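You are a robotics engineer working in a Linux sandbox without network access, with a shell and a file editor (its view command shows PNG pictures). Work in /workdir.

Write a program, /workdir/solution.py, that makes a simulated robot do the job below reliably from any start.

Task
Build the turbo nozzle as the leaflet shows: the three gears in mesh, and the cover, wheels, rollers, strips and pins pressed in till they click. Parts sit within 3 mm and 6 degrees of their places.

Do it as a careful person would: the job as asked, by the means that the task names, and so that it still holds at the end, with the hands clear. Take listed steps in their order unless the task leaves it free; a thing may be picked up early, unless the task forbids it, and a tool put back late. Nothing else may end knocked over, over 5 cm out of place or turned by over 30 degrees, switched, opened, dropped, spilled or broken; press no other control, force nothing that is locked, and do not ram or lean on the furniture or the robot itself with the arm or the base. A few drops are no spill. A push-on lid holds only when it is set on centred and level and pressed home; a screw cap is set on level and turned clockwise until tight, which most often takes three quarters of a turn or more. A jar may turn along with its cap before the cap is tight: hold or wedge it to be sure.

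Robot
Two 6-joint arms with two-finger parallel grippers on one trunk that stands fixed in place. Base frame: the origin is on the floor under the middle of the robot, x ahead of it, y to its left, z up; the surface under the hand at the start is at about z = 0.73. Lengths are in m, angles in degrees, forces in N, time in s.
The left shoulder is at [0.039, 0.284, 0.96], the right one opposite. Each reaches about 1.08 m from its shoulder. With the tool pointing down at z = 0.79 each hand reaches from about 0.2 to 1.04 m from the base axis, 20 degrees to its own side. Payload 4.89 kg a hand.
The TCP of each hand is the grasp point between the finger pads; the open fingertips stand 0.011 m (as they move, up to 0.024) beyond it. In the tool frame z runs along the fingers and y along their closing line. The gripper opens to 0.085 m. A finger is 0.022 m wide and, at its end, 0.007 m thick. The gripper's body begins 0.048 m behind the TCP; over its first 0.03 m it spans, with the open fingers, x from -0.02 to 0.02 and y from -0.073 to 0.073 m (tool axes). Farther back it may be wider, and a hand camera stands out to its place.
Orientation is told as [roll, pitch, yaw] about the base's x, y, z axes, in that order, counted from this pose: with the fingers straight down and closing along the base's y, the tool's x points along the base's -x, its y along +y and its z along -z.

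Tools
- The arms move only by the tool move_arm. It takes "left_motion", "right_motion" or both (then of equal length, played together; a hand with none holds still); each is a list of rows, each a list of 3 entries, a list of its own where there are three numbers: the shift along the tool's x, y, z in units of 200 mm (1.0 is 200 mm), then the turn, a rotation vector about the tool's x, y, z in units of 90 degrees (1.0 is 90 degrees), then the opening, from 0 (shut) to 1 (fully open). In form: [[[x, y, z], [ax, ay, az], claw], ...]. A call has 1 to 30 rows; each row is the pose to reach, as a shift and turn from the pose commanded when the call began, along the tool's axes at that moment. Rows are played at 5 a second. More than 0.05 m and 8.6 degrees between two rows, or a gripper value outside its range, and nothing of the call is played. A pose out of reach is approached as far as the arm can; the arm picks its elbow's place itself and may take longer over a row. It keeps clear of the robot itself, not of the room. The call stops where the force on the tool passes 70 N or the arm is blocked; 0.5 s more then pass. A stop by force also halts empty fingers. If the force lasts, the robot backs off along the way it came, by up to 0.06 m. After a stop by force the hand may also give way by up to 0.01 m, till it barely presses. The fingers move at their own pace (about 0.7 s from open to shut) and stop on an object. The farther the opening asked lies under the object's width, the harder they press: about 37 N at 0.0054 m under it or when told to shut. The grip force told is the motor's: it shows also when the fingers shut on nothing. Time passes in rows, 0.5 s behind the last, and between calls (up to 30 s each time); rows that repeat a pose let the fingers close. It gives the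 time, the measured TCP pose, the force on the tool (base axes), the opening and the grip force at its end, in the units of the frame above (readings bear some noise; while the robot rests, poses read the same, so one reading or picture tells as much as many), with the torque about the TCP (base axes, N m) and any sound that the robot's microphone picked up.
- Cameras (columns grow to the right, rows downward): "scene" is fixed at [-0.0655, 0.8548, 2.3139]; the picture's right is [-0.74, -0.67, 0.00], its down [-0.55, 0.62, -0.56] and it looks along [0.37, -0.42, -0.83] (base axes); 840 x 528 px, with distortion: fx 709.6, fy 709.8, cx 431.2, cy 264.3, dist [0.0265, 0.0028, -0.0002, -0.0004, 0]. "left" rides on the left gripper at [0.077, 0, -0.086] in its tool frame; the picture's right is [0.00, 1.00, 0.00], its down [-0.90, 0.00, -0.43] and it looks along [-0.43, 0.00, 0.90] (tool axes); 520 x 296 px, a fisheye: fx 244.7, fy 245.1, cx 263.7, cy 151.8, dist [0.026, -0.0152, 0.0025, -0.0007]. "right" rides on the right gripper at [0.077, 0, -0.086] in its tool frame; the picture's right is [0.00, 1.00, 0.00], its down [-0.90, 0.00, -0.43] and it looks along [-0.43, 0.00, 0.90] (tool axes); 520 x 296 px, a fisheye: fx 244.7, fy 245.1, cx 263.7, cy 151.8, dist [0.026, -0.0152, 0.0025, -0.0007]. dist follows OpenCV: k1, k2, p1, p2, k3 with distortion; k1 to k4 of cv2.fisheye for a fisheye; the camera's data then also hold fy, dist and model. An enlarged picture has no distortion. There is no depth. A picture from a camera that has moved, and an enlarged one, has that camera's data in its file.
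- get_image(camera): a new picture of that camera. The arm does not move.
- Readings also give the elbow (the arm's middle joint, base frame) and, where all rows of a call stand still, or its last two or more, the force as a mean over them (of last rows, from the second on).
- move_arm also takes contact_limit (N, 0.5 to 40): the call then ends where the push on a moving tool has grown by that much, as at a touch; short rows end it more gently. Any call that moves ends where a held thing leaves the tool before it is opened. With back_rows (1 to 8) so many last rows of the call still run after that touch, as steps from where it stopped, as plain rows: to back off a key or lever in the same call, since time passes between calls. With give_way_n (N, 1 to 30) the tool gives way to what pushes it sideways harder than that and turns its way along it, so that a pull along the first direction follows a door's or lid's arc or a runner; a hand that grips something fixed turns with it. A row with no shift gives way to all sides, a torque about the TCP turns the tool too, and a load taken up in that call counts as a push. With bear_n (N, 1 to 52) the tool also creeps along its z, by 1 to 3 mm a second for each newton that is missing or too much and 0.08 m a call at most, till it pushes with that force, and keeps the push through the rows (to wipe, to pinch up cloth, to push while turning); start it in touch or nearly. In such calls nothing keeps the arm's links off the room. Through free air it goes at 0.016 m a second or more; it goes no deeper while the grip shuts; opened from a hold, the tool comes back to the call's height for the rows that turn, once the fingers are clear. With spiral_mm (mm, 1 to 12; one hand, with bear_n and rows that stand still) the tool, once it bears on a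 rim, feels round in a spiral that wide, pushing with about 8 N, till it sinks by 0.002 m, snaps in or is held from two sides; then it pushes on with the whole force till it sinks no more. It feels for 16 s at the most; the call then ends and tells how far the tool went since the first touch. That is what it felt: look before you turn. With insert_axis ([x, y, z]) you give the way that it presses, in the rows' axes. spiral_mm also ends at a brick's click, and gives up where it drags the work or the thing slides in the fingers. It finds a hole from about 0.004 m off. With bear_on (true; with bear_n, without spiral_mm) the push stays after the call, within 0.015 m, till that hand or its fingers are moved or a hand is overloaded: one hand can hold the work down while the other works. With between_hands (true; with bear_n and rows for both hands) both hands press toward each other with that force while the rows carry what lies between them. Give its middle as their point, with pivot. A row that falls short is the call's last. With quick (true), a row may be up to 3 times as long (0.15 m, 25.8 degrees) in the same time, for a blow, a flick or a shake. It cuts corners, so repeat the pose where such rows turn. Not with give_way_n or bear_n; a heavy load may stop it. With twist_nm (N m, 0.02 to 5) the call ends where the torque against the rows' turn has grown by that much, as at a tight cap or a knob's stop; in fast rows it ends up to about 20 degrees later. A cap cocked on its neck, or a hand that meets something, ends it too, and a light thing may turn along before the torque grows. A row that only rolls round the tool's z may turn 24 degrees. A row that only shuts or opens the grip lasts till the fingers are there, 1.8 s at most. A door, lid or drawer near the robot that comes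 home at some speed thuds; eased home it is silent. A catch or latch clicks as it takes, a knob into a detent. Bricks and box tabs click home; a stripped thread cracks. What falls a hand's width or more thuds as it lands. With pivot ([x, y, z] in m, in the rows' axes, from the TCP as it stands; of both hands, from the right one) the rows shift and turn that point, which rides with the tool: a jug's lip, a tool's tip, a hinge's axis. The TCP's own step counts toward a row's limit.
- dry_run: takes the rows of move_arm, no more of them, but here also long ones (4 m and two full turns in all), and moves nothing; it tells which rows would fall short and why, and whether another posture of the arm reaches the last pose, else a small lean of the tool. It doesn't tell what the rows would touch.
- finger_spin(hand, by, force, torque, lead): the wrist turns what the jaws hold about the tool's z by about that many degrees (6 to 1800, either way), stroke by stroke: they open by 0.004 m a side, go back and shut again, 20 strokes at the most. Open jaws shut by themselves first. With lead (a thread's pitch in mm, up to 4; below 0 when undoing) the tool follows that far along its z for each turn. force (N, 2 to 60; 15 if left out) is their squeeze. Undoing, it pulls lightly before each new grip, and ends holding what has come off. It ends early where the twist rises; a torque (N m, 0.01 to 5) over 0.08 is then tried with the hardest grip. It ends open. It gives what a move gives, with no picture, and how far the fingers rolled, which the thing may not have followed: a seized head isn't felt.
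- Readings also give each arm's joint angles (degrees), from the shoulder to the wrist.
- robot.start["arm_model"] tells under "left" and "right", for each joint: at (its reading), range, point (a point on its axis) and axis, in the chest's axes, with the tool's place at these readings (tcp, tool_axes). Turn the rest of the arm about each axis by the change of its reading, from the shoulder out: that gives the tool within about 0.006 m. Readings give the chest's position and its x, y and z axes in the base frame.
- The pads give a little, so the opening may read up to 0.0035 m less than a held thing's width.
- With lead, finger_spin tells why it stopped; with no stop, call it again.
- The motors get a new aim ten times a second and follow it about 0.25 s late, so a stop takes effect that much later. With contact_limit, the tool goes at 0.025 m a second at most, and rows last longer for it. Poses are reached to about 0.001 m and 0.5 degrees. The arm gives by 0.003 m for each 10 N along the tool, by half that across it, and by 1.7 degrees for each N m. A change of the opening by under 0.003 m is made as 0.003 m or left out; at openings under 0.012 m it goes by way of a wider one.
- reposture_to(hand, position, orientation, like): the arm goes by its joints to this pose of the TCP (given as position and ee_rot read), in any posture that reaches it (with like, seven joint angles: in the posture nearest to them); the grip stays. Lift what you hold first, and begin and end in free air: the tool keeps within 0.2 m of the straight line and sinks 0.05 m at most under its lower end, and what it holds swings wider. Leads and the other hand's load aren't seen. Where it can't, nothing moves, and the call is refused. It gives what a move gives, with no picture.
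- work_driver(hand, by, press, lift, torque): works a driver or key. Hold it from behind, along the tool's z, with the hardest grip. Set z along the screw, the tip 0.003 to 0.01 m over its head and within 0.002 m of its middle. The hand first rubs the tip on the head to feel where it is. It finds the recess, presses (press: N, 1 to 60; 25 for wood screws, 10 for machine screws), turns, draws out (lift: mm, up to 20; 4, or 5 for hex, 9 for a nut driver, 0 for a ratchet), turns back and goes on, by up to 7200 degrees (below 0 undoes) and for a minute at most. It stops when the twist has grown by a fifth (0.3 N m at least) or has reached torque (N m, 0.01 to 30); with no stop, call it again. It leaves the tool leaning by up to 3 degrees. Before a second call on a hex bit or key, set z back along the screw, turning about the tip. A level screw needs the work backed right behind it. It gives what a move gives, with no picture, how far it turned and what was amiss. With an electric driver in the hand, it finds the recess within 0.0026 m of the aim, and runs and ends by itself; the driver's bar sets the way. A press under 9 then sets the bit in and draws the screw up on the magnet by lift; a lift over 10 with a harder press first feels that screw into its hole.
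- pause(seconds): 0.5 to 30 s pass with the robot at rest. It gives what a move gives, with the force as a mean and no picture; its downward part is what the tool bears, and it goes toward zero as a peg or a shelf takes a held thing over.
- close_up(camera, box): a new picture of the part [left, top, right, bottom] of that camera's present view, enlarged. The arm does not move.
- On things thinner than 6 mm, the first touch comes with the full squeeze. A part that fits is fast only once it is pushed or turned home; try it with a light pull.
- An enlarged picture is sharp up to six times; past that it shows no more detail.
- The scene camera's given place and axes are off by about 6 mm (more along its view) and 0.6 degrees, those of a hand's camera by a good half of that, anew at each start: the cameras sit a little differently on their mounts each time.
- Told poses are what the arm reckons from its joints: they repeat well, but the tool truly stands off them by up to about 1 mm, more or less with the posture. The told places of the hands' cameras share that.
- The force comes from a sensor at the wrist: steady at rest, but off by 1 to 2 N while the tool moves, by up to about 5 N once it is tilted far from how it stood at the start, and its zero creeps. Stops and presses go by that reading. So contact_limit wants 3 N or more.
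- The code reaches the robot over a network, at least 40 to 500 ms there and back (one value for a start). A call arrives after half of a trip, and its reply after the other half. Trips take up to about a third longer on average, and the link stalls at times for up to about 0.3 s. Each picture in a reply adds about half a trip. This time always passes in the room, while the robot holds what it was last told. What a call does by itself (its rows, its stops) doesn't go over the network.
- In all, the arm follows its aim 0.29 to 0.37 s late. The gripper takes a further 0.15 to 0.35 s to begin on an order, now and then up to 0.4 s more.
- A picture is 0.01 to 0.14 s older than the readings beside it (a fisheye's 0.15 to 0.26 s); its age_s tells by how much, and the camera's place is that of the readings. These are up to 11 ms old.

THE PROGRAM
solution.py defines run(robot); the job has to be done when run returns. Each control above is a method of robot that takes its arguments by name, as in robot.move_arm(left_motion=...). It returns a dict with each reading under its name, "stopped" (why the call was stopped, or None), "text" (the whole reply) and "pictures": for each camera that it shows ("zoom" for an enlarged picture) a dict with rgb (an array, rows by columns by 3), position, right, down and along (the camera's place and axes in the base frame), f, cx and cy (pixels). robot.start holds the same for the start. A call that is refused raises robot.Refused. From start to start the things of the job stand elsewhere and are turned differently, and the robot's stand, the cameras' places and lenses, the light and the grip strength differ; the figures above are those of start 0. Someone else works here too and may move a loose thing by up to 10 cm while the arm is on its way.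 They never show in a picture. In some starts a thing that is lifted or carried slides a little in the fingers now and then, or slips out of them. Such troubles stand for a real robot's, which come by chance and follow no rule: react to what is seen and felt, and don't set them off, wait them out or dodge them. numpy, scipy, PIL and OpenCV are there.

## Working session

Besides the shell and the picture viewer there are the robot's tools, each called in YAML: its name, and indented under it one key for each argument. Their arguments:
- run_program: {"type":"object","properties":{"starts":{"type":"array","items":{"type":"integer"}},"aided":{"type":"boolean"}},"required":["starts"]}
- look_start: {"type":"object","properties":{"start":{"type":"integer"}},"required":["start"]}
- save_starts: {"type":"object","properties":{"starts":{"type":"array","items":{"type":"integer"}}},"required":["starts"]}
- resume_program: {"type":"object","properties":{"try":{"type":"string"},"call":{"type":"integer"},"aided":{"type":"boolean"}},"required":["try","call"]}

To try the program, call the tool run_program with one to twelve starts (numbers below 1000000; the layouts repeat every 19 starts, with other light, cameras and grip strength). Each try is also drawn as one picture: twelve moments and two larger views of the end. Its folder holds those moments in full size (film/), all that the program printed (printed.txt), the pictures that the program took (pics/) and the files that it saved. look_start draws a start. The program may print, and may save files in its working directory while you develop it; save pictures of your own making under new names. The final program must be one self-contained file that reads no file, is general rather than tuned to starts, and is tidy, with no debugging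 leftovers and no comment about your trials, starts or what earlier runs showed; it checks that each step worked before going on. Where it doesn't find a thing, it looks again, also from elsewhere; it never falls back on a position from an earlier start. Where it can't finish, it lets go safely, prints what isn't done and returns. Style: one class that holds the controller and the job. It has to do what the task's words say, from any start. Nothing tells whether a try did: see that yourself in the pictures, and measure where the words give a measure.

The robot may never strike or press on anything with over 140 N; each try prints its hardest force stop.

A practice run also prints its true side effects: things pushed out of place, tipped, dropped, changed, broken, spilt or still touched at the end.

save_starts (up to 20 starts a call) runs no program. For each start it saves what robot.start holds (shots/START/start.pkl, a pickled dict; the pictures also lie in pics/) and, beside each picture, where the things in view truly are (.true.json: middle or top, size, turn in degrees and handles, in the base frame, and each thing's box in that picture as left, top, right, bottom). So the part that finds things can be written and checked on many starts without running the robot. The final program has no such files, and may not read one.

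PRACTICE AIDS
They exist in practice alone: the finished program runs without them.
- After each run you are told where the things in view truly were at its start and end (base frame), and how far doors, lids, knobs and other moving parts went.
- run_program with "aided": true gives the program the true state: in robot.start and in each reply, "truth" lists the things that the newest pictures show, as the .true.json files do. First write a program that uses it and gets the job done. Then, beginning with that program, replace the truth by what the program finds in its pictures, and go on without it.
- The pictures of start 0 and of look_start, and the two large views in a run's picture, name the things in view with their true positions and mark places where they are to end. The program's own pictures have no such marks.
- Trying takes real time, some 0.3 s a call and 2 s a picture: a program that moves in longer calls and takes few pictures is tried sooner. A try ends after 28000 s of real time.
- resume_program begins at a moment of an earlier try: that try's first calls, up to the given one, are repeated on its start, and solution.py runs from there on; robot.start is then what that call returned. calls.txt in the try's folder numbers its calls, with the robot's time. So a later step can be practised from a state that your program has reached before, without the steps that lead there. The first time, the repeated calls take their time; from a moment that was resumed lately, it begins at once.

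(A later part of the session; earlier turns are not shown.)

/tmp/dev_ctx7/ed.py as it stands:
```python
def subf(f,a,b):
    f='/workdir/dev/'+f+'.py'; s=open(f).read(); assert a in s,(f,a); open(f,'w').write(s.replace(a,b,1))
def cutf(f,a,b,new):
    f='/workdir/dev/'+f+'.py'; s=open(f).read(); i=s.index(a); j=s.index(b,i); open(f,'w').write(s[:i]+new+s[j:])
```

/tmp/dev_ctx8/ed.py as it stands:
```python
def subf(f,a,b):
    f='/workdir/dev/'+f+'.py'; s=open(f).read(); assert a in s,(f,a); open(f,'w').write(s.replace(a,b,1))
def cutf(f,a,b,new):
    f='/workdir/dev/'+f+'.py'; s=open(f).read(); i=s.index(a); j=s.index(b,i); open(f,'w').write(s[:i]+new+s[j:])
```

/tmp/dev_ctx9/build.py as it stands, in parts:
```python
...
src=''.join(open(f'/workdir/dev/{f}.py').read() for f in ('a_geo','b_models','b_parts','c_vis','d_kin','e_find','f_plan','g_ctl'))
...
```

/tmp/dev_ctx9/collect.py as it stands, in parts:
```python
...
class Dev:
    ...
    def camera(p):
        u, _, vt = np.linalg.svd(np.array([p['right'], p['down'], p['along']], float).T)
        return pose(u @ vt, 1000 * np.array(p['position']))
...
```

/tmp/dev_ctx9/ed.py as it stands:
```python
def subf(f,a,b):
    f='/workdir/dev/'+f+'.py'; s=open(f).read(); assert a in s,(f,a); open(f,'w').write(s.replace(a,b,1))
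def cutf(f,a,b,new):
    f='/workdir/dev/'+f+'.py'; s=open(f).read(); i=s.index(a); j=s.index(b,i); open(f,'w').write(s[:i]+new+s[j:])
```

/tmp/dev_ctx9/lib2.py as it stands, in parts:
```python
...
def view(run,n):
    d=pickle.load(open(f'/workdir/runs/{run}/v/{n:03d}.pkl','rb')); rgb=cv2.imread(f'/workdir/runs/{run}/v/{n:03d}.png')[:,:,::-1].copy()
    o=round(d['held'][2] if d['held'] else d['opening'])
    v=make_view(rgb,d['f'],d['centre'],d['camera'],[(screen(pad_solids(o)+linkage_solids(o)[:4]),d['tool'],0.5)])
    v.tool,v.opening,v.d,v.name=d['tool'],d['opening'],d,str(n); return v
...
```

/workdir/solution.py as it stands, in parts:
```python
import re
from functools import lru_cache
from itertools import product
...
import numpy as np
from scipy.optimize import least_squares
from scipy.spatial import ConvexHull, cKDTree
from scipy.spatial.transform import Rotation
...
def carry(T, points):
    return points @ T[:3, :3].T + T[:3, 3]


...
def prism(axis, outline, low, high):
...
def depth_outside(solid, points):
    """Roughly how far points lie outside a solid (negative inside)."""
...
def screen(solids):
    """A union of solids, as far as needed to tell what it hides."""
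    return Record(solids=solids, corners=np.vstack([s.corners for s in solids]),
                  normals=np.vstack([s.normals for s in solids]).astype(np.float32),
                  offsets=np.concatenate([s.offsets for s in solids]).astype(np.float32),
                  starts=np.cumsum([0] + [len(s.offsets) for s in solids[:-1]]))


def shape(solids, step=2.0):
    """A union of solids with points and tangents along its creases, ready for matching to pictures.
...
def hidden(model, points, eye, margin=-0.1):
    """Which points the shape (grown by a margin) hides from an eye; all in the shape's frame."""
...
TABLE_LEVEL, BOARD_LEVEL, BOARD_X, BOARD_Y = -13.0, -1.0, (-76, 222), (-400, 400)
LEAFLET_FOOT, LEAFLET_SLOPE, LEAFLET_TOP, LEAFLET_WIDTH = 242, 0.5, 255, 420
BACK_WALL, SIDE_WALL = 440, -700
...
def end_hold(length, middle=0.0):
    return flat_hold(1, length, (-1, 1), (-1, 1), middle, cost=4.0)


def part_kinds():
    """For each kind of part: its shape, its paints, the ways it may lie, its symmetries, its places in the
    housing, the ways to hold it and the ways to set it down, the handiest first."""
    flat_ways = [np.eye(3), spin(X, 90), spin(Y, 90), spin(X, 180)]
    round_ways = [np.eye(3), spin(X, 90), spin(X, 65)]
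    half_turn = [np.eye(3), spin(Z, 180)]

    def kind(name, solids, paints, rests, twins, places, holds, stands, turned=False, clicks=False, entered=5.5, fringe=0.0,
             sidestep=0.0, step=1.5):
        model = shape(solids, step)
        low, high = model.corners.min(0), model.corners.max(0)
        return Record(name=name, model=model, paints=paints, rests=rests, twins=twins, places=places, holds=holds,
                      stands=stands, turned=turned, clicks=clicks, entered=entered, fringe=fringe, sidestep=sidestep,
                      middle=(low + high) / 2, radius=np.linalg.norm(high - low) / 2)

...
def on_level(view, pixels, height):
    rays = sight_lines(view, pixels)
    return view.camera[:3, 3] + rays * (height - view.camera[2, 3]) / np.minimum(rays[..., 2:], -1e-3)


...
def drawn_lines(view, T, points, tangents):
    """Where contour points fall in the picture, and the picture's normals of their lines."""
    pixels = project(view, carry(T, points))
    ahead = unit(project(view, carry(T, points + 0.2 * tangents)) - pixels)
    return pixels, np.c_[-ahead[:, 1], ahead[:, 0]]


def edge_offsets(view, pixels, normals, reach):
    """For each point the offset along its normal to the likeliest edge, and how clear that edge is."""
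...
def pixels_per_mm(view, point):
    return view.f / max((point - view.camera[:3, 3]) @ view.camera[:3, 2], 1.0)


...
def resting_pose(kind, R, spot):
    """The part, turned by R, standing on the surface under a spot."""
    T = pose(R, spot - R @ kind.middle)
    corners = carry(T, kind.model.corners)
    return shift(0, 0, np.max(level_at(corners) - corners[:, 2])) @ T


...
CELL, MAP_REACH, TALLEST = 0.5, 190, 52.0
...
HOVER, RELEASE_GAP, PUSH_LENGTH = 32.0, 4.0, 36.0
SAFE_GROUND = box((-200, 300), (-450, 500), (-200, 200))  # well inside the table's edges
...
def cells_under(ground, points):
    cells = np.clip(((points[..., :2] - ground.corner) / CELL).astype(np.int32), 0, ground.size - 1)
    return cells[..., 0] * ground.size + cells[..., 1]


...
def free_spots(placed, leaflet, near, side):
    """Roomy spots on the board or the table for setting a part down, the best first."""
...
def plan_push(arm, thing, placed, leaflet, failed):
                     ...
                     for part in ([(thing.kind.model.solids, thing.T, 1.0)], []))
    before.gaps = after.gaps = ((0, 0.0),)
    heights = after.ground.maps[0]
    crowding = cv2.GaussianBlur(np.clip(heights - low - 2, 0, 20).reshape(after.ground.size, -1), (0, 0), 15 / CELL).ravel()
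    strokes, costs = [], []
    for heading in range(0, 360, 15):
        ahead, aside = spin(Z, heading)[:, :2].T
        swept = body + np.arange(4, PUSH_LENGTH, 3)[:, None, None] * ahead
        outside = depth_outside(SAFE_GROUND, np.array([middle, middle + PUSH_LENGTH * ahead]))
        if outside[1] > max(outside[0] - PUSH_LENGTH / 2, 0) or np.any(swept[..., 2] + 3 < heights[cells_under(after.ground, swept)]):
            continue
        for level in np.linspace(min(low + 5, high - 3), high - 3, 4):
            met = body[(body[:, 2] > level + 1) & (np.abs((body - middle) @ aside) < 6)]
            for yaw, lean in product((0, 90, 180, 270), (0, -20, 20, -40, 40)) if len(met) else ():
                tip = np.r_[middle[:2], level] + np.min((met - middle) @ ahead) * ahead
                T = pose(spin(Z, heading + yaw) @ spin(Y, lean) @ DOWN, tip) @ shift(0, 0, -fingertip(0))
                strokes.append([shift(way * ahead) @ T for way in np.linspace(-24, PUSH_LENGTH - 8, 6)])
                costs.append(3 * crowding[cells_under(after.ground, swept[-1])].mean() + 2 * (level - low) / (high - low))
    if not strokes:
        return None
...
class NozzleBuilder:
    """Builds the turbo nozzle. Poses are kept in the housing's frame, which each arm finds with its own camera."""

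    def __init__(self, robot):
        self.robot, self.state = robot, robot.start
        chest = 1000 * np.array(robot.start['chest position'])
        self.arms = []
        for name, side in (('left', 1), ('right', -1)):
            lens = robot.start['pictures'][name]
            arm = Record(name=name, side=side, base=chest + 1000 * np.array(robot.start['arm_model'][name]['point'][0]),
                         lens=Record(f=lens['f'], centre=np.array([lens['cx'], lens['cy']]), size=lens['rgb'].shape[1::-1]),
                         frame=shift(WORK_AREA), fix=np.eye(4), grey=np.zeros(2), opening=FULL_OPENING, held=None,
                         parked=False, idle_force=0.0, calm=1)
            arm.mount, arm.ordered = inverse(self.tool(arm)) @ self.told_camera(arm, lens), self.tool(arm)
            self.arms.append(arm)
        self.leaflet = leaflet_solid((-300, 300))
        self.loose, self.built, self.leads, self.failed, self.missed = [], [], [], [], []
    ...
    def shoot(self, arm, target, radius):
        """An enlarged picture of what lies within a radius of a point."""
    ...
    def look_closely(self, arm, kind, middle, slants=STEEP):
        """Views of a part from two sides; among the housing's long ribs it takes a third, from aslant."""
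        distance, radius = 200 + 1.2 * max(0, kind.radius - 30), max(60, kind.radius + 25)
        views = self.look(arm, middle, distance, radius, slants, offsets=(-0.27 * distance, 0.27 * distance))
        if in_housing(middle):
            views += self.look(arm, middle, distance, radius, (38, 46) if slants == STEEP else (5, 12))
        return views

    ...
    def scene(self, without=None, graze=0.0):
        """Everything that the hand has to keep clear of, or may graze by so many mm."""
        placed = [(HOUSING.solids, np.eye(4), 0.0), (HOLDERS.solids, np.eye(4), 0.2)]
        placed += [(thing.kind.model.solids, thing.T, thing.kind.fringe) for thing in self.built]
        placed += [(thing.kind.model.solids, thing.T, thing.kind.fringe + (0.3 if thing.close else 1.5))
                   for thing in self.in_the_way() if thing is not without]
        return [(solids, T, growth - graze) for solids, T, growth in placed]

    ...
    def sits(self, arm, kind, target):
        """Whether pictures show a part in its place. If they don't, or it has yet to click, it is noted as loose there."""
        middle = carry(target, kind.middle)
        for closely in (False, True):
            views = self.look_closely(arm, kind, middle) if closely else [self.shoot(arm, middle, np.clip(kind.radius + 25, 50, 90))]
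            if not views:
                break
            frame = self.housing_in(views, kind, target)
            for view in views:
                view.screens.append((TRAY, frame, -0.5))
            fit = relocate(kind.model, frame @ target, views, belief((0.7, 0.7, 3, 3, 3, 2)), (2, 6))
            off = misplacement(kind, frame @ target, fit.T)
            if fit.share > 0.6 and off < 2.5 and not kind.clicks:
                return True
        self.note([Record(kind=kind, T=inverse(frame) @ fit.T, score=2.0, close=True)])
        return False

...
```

```bash
cd /workdir; cat dev/d_kin.py; cat dev/build.py; awk 'length>125 {print FILENAME":"FNR": "$0}' dev/a_geo.py dev/b_models.py dev/b_parts.py dev/c_vis.py dev/d_kin.py dev/e_find.py dev/f_plan.py dev/g_ctl.py | grep -v '#dbg'; python3 - <<'EOF'
import ast,re,collections
s=open('/workdir/solution.py').read(); t=ast.parse(s)
names=[n.name for n in ast.walk(t) if isinstance(n,(ast.FunctionDef,ast.ClassDef))]
for n in t.body:
    if isinstance(n,ast.Assign):
        names+=[x.id for tg in n.targets for x in ast.walk(tg) if isinstance(x,ast.Name)]
    if isinstance(n,(ast.Import,ast.ImportFrom)): names+=[a.asname or a.name for a in n.names]
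print('unused:',[n for n in set(names) if len(re.findall(r'\b'+re.escape(n)+r'\b',s))<2])
# record fields never read
kw=set(k.arg for n in ast.walk(t) if isinstance(n,ast.Call) and getattr(n.func,'id','')=='Record' for k in n.keywords if k.arg)
rd=set(n.attr for n in ast.walk(t) if isinstance(n,ast.Attribute) and isinstance(n.ctx,ast.Load))
print('fields never read',kw-rd, set(n.attr for n in ast.walk(t) if isinstance(n,ast.Attribute) and isinstance(n.ctx,ast.Store))-rd)
for f in ast.walk(t):
    if isinstance(f,ast.FunctionDef):
        st={n.id for n in ast.walk(f) if isinstance(n,ast.Name) and isinstance(n.ctx,ast.Store)}|{a.arg for a in f.args.args}
        ld={n.id for n in ast.walk(f) if isinstance(n,ast.Name) and isinstance(n.ctx,ast.Load)}
        if st-ld-{'_','self'}: print(f.name,st-ld)
print(re.findall(r'.*(?:dbg|log\(|checkpoint|open\(|pickle|truth).*',s))
EOF
```

```text
# ---------------------------------------------------------------- the arms

DOWN = np.diag([-1.0, 1.0, -1.0])
UPPER_ARM, FOREARM, WRIST_LINK, WRIST_OFFSET, HAND_LENGTH = 425, 392, 100, 134, 242
FULL_OPENING = 85.0


def posture(arm, T):
    """For tool poses in the base frame: the arm's heading and wrist angles, points along its links,
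    and how much reach it has to spare."""
    wrist = T[..., :3, 3] - HAND_LENGTH * T[..., :3, 2]
    out = wrist - arm.base
    span = np.maximum(np.hypot(out[..., 0], out[..., 1]), WRIST_OFFSET)
    heading = np.arctan2(out[..., 1], out[..., 0]) + arm.side * np.arcsin(WRIST_OFFSET / span)
    forward = along(2, 0, np.cos(heading), np.sin(heading))
    M = np.stack([forward, np.cross(Z, forward), Z + 0 * forward], -2) @ T[..., :3, :3] @ DOWN
    pitch, roll = np.arctan2(M[..., 0, 2], M[..., 2, 2]), np.arctan2(M[..., 1, 0], M[..., 1, 1])
    angles = np.degrees(np.stack([heading, pitch, -np.arcsin(np.clip(M[..., 1, 2], -1, 1)), roll], -1))

    def in_plane(ahead, above):
        return ahead[..., None] * forward + above[..., None] * Z

    knuckle = wrist - WRIST_LINK * in_plane(np.cos(pitch), -np.sin(pitch))
    ahead, above = np.sum((knuckle - arm.base) * forward, -1), knuckle[..., 2] - arm.base[2]
    length = np.hypot(ahead, above)
    bend = (UPPER_ARM ** 2 + length ** 2 - FOREARM ** 2) / (2 * UPPER_ARM * length)
    rise = np.arctan2(above, ahead) + np.arccos(np.clip(bend, -1, 1))
    elbow, cuff = arm.base + UPPER_ARM * in_plane(np.cos(rise), np.sin(rise)), arm.base + in_plane(ahead, above)
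    spare = np.minimum(np.minimum(ahead - 200, UPPER_ARM + FOREARM - 8 - length),
                       4 * ((80, 70, 168) - np.abs(angles[..., 1:])).min(-1))
    return Record(angles=angles, spare=spare, links=np.stack([(elbow + cuff) / 2, cuff, knuckle, wrist], -2))


def tool_rotation(angles):
    return Rotation.from_euler('Z', angles[0], degrees=True).as_matrix() @ \
        Rotation.from_euler('YXZ', angles[1:], degrees=True).as_matrix() @ DOWN


def line_of_poses(start, goal, length=4.0, angle=1.0):
    """Poses on the straight way to a goal, at most so many mm and degrees apart."""
    step = difference(start, goal)
    count = int(max(np.linalg.norm(step[:3]) / length, np.linalg.norm(step[3:]) / angle)) + 1
    return [nudged(start, step * (i + 1) / count) for i in range(count)]


def eased(poses, length=42.0, angle=7.2):
    """Rows picked from closely spaced poses so that the move starts and ends gently."""
    steps = np.array([difference(a, b) for a, b in zip(poses, poses[1:])])
    cost = np.maximum(np.linalg.norm(steps[:, :3], axis=1) / length, np.linalg.norm(steps[:, 3:], axis=1) / angle)
    done = np.r_[0, np.cumsum(cost)]
    count = int(done[-1]) + 3
    pace = np.minimum(np.minimum(np.arange(count), np.arange(count)[::-1]) + 0.8, 2.0)
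    marks = np.cumsum(pace) / pace.sum() * done[-1]
    return [poses[np.argmin(np.abs(done - mark))] for mark in marks[:-1]] + [poses[-1]]
import sys,re
final='final' in sys.argv
src=''.join(open(f'/workdir/dev/{f}.py').read() for f in ('a_geo','b_models','b_parts','c_vis','d_kin','e_find','f_plan','g_ctl'))
if final:
    src=''.join(l for l in src.splitlines(True) if not l.rstrip().endswith('#dbg'))
else:
    res=[a for a in sys.argv[1:] if a.endswith('.pkl')]
    src+=f'\n\nRESUME = {res[0] if res else None!r}\n'+open('/workdir/dev/h_dbg.py').read()
    for a in sys.argv[1:]:
        if a.endswith('.py'): src+='\n\n'+open(a).read()
compile(src,'s','exec'); open('/workdir/solution.py','w').write(src); print(len(src.splitlines()),'lines')
dev/b_models.py:90:     return prism(1, [(LEAFLET_FOOT - 3, TABLE_LEVEL), (BACK_WALL, TABLE_LEVEL), (ridge, LEAFLET_TOP), (ridge - 12, LEAFLET_TOP)],
dev/b_parts.py:53:              [shift(30.6, -34, 25)], [rim_hold(12.7, -4, 4), face_hold(8, 12), end_hold(19)], upright, turned=True, step=1.2),
dev/c_vis.py:105:     return Record(T=T, weight=weight - prior, total=len(hits), share=hits.mean(), even_share=rarity @ hits[:, 0] / rarity.sum())
dev/e_find.py:61:     small = [cv2.resize(a.astype(np.float32), None, fx=0.25, fy=0.25, interpolation=cv2.INTER_NEAREST) for a in (light, bare)]
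dev/e_find.py:300:             offsets, clear = edge_offsets(view, *drawn_lines(view, T, points, Y), max(1.5 * pixels_per_mm(view, T[:3, 3]), 2))
dev/f_plan.py:20:             low, high = np.clip([(spots.min(0) - growth) / CELL, (spots.max(0) + growth) / CELL + 2], 0, len(ticks)).astype(int)
dev/f_plan.py:88:         nearest = np.minimum(depth_outside(leaflet, points), np.minimum(BACK_WALL - points[..., 0], points[..., 1] - SIDE_WALL))
dev/f_plan.py:110:                     inside = [pad_margin((tip - points) @ ahead, (points - tip) @ across) for points in (hold.contact, wider)]
dev/f_plan.py:157:     tilt, slope = np.degrees(np.arccos(np.clip(-tools[..., 2, 2], -1, 1))), np.degrees(np.arcsin(np.abs(tools[..., 2, 1]).clip(0, 1)))
dev/f_plan.py:233:     spots = np.stack(np.meshgrid(np.arange(-190.0, 200, 10), side * np.arange(-40.0, 500 if side > 0 else 380, 10), [0.0]), -1).reshape(-1, 3)
dev/f_plan.py:240:             room = np.minimum(room, np.linalg.norm(np.maximum(np.maximum(low - spots[:, :2], spots[:, :2] - high), 0), axis=1))
dev/f_plan.py:275:         if outside[1] > max(outside[0] - PUSH_LENGTH / 2, 0) or np.any(swept[..., 2] + 3 < heights[cells_under(after.ground, swept)]):
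dev/g_ctl.py:172:         sheet = hidden(screen([self.leaflet]), on_level(view, pixels[1::3, 1::3], TABLE_LEVEL).reshape(-1, 3), view.camera[:3, 3])
dev/g_ctl.py:531:             views = self.look_closely(arm, kind, middle) if closely else [self.shoot(arm, middle, np.clip(kind.radius + 25, 50, 90))]
dev/g_ctl.py:590:             targets = [resting_pose(held.kind, R, spot) for spot in free_spots(self.scene(), self.leaflet, held.taken[:3, 3], arm.side)]
unused: ['__init__', 'least_squares']
fields never read {'gap', 'total'} set()
["# A paint is a range of log(red / green) and log(blue / green), both counted from the board's grey,", 'GLARE = np.log([205, 245])  # over this range of brightness, colours fade toward white', '    red, green, blue = cv2.split(np.log(cv2.GaussianBlur(small, (0, 0), 0.8) + 1))']
```

```bash
cd /workdir; cat > /tmp/e4.py <<'EOF'
exec(open('/workdir/dev/ed.py').read())
subf('a_geo',"from scipy.optimize import least_squares\n","")
subf('a_geo',"import re\n",'''"""Builds the turbo nozzle.

The hand cameras find the housing and the parts by matching their shapes to edges and colours. For each part a grip is
planned that is clear both where it lies and where it goes; if there is none, the part is first set down in a handier
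way. It is measured once more in the fingers, lowered by feel and pressed till it clicks or shows in its place.
"""
import re
''')
subf('b_models',"""    return prism(1, [(LEAFLET_FOOT - 3, TABLE_LEVEL), (BACK_WALL, TABLE_LEVEL), (ridge, LEAFLET_TOP), (ridge - 12, LEAFLET_TOP)],
                 ends[0] - 4, ends[1] + 4)""","""    outline = [(LEAFLET_FOOT - 3, TABLE_LEVEL), (BACK_WALL, TABLE_LEVEL), (ridge, LEAFLET_TOP), (ridge - 12, LEAFLET_TOP)]
    return prism(1, outline, ends[0] - 4, ends[1] + 4)""")
subf('b_parts',"end_hold(19)], upright, turned=True, step=1.2),","end_hold(19)], upright,\n             turned=True, step=1.2),")
subf('b_parts','''housing, the ways to hold it and the ways to set it down, the handiest first."""''','''housing, the ways to hold it and the ways to set it down, the handiest first. Turned parts may roll about their y.
    Entered is the height over its place below which a part is led by the housing, fringe how far soft bristles stand
    out from it, and sidestep the offset along x with which it is brought in."""''')
subf('e_find',"""    small = [cv2.resize(a.astype(np.float32), None, fx=0.25, fy=0.25, interpolation=cv2.INTER_NEAREST) for a in (light, bare)]""",
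"""    small = [cv2.resize(a.astype(np.float32), None, fx=0.25, fy=0.25, interpolation=cv2.INTER_NEAREST)
             for a in (light, bare)]""")
subf('e_find',"""            offsets, clear = edge_offsets(view, *drawn_lines(view, T, points, Y), max(1.5 * pixels_per_mm(view, T[:3, 3]), 2))""",
"""            reach = max(1.5 * pixels_per_mm(view, T[:3, 3]), 2)
            offsets, clear = edge_offsets(view, *drawn_lines(view, T, points, Y), reach)""")
subf('f_plan',"""            low, high = np.clip([(spots.min(0) - growth) / CELL, (spots.max(0) + growth) / CELL + 2], 0, len(ticks)).astype(int)""",
"""            span = [(spots.min(0) - growth) / CELL, (spots.max(0) + growth) / CELL + 2]
            low, high = np.clip(span, 0, len(ticks)).astype(int)""")
subf('f_plan',"""        nearest = np.minimum(depth_outside(leaflet, points), np.minimum(BACK_WALL - points[..., 0], points[..., 1] - SIDE_WALL))
        gaps.append(nearest.min(-1) - margin)""","""        walls = np.minimum(BACK_WALL - points[..., 0], points[..., 1] - SIDE_WALL)
        gaps.append(np.minimum(depth_outside(leaflet, points), walls).min(-1) - margin)""")
subf('f_plan',"""(points - tip) @ across) for points in (hold.contact, wider)]""","""(points - tip) @ across)
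                              for points in (hold.contact, wider)]""")
subf('f_plan',"""    tilt, slope = np.degrees(np.arccos(np.clip(-tools[..., 2, 2], -1, 1))), np.degrees(np.arcsin(np.abs(tools[..., 2, 1]).clip(0, 1)))""",
"""    tilt = np.degrees(np.arccos(np.clip(-tools[..., 2, 2], -1, 1)))
    slope = np.degrees(np.arcsin(np.abs(tools[..., 2, 1]).clip(0, 1)))""")
subf('f_plan',"""    spots = np.stack(np.meshgrid(np.arange(-190.0, 200, 10), side * np.arange(-40.0, 500 if side > 0 else 380, 10), [0.0]), -1).reshape(-1, 3)""",
"""    xs, ys = np.arange(-190.0, 200, 10), side * np.arange(-40.0, 500 if side > 0 else 380, 10)
    spots = np.stack(np.meshgrid(xs, ys, [0.0]), -1).reshape(-1, 3)""")
subf('f_plan',"""            room = np.minimum(room, np.linalg.norm(np.maximum(np.maximum(low - spots[:, :2], spots[:, :2] - high), 0), axis=1))""",
"""            room = np.minimum(room, np.linalg.norm(spots[:, :2] - np.clip(spots[:, :2], low, high), axis=1))""")
subf('f_plan',"""        outside = depth_outside(SAFE_GROUND, np.array([middle, middle + PUSH_LENGTH * ahead]))
        if outside[1] > max(outside[0] - PUSH_LENGTH / 2, 0) or np.any(swept[..., 2] + 3 < heights[cells_under(after.ground, swept)]):
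""","""        outside = depth_outside(SAFE_GROUND, np.array([middle, middle + PUSH_LENGTH * ahead]))
        barred = np.any(swept[..., 2] + 3 < heights[cells_under(after.ground, swept)])
        if barred or outside[1] > max(outside[0] - PUSH_LENGTH / 2, 0):
""")
subf('g_ctl',"""        sheet = hidden(screen([self.leaflet]), on_level(view, pixels[1::3, 1::3], TABLE_LEVEL).reshape(-1, 3), view.camera[:3, 3])
        blocked = cv2.resize(sheet.reshape(pixels[1::3, 1::3].shape[:2]).astype(np.uint8), pixels.shape[1::-1],
                             interpolation=cv2.INTER_NEAREST)""","""        table = on_level(view, pixels[1::3, 1::3], TABLE_LEVEL)
        sheet = hidden(screen([self.leaflet]), table.reshape(-1, 3), view.camera[:3, 3]).reshape(table.shape[:2])
        blocked = cv2.resize(sheet.astype(np.uint8), pixels.shape[1::-1], interpolation=cv2.INTER_NEAREST)""")
subf('g_ctl',"""        middle = carry(target, kind.middle)
        for closely in (False, True):
            views = self.look_closely(arm, kind, middle) if closely else [self.shoot(arm, middle, np.clip(kind.radius + 25, 50, 90))]""",
"""        middle, radius = carry(target, kind.middle), np.clip(kind.radius + 25, 50, 90)
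        for closely in (False, True):
            views = self.look_closely(arm, kind, middle) if closely else [self.shoot(arm, middle, radius)]""")
subf('g_ctl',"""            targets = [resting_pose(held.kind, R, spot) for spot in free_spots(self.scene(), self.leaflet, held.taken[:3, 3], arm.side)]""",
"""            spots = free_spots(self.scene(), self.leaflet, held.taken[:3, 3], arm.side)
            targets = [resting_pose(held.kind, R, spot) for spot in spots]""")
s=open('/workdir/dev/build.py').read()
s=s.replace("else:\n    res=","    for a in ('total=len(hits), ', ' gap=gap,'):\n        assert src.count(a)==1; src=src.replace(a,'')\nelse:\n    res=")
open('/workdir/dev/build.py','w').write(s)
EOF
python3 /tmp/e4.py; grep -n least_squares dev/*.py | head -3; python3 dev/build.py final; python3 -c "import solution"; awk 'length>125' solution.py; grep -n "def sits" -A20 solution.py;  grep -n "def insert" -A24 solution.py; tail -25 solution.py
```

```text
dev/t6.py:48:    s=least_squares(res,x,loss='cauchy',f_scale=max(0.4,reach/5)); x=s.x
dev/t7.py:39:        s=least_squares(resid,np.r_[vec(F),np.zeros(6)])
dev/tri.py:2:from scipy.optimize import least_squares
1949 lines
1791:    def sits(self, arm, kind, target):
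1792-        """Whether pictures show a part in its place. If they don't, or it has yet to click, it is noted as loose there."""
1793-        middle, radius = carry(target, kind.middle), np.clip(kind.radius + 25, 50, 90)
1794-        for closely in (False, True):
1795-            views = self.look_closely(arm, kind, middle) if closely else [self.shoot(arm, middle, radius)]
1796-            if not views:
1797-                break
1798-            frame = self.housing_in(views, kind, target)
1799-            for view in views:
1800-                view.screens.append((TRAY, frame, -0.5))
1801-            fit = relocate(kind.model, frame @ target, views, belief((0.7, 0.7, 3, 3, 3, 2)), (2, 6))
1802-            off = misplacement(kind, frame @ target, fit.T)
1803-            if fit.share > 0.6 and off < 2.5 and not kind.clicks:
1804-                return True
1805-        self.note([Record(kind=kind, T=inverse(frame) @ fit.T, score=2.0, close=True)])
1806-        return False
1807-
1808-    def insert(self, arm, plan):
1809-        """Build in the held part, trying a little to each side if it doesn't go in at once. A hold with which it
1810-        twice goes in but doesn't click is given up."""
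1811-        kind, entries, self.clicked = arm.held.kind, 0, False
1808:    def insert(self, arm, plan):
1809-        """Build in the held part, trying a little to each side if it doesn't go in at once. A hold with which it
1810-        twice goes in but doesn't click is given up."""
1811-        kind, entries, self.clicked = arm.held.kind, 0, False
1812-        probes = PROBES if self.travel(arm, shift(0, 0, HOVER) @ plan.put.tool) else []
1813-        for attempt, offset in enumerate(probes):
1814-            goal = self.aim(arm, plan, attempt > 0) if self.holding(arm) and entries < 2 else None
1815-            if goal is None:
1816-                break
1817-            entered = self.lower(arm, shift(*offset, 0) @ goal, kind.name == 'lock pin' or attempt > 4)
1818-            seated = entered and (not kind.clicks or self.push_home(arm))
1819-            entries += entered
1820-            self.ease(arm)
1821-            if not seated:
1822-                self.glide(arm, shift(0, 0, goal[2, 3] + HOVER - self.tool(arm)[2, 3]) @ self.tool(arm), 4.0)
1823-            if seated or not self.holding(arm):
1824-                self.let_go(arm, plan.put.opening)
1825-                return kind.clicks and self.clicked or self.sits(arm, kind, plan.put.part)
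1826-        self.failed.append(plan.put.tool)
1827-        return False
1828-
1829-    def set_down(self, arm, target, opening):
1830-        """Put the held part down in a pose."""
1831-        kind = arm.held.kind
1832-        if not (self.travel(arm, shift(0, 0, 14) @ target @ arm.held.grip) and self.holding(arm)):
            if not (self.calibrate(arm) and self.find_housing(arm)):
                return False
            for x, y in SURVEY:
                self.scan(arm, (x, arm.side * y))
        return all(self.wanted(kind) or self.find(kind) for kind in KINDS.values() if kind.radius > 50)

    def run(self):
        steps = [(kind, place) for kind in KINDS.values() for place in kind.places]
        if self.prepare():
            for kind, place in steps[len(self.built):]:
                if not self.build_in(kind, place):
                    break
                self.built.append(Record(kind=kind, T=place))
                self.failed, self.missed, self.leads = [], [], []
                self.loose = [thing for thing in self.loose if self.missing(thing.kind)]
        for arm in self.arms:
            if not arm.parked:
                self.park(arm)
        missing = [kind.name for kind, _ in steps[len(self.built):]]
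        print('Not built in: ' + ', '.join(missing) + '.' if missing else 'The turbo nozzle is built.')


def run(robot):
    cv2.setNumThreads(1)
    NozzleBuilder(robot).run()
```

```bash
cd /workdir; python3 - <<'EOF'
s=open('/workdir/dev/build.py').read()
s=s.replace("else:\n    res=","    a='for kind, place in steps[len(self.built):]'; assert src.count(a)==1; src=src.replace(a,'for kind, place in steps')\nelse:\n    res=")
open('/workdir/dev/build.py','w').write(s)
EOF
python3 dev/build.py final; python3 -c "import solution"; tail -20 solution.py; cp solution.py /tmp/final_a.py; cp solution.py dev/final_a.txt
```

```text
1949 lines

    def run(self):
        steps = [(kind, place) for kind in KINDS.values() for place in kind.places]
        if self.prepare():
            for kind, place in steps:
                if not self.build_in(kind, place):
                    break
                self.built.append(Record(kind=kind, T=place))
                self.failed, self.missed, self.leads = [], [], []
                self.loose = [thing for thing in self.loose if self.missing(thing.kind)]
        for arm in self.arms:
            if not arm.parked:
                self.park(arm)
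        missing = [kind.name for kind, _ in steps[len(self.built):]]
        print('Not built in: ' + ', '.join(missing) + '.' if missing else 'The turbo nozzle is built.')


def run(robot):
    cv2.setNumThreads(1)
    NozzleBuilder(robot).run()
```

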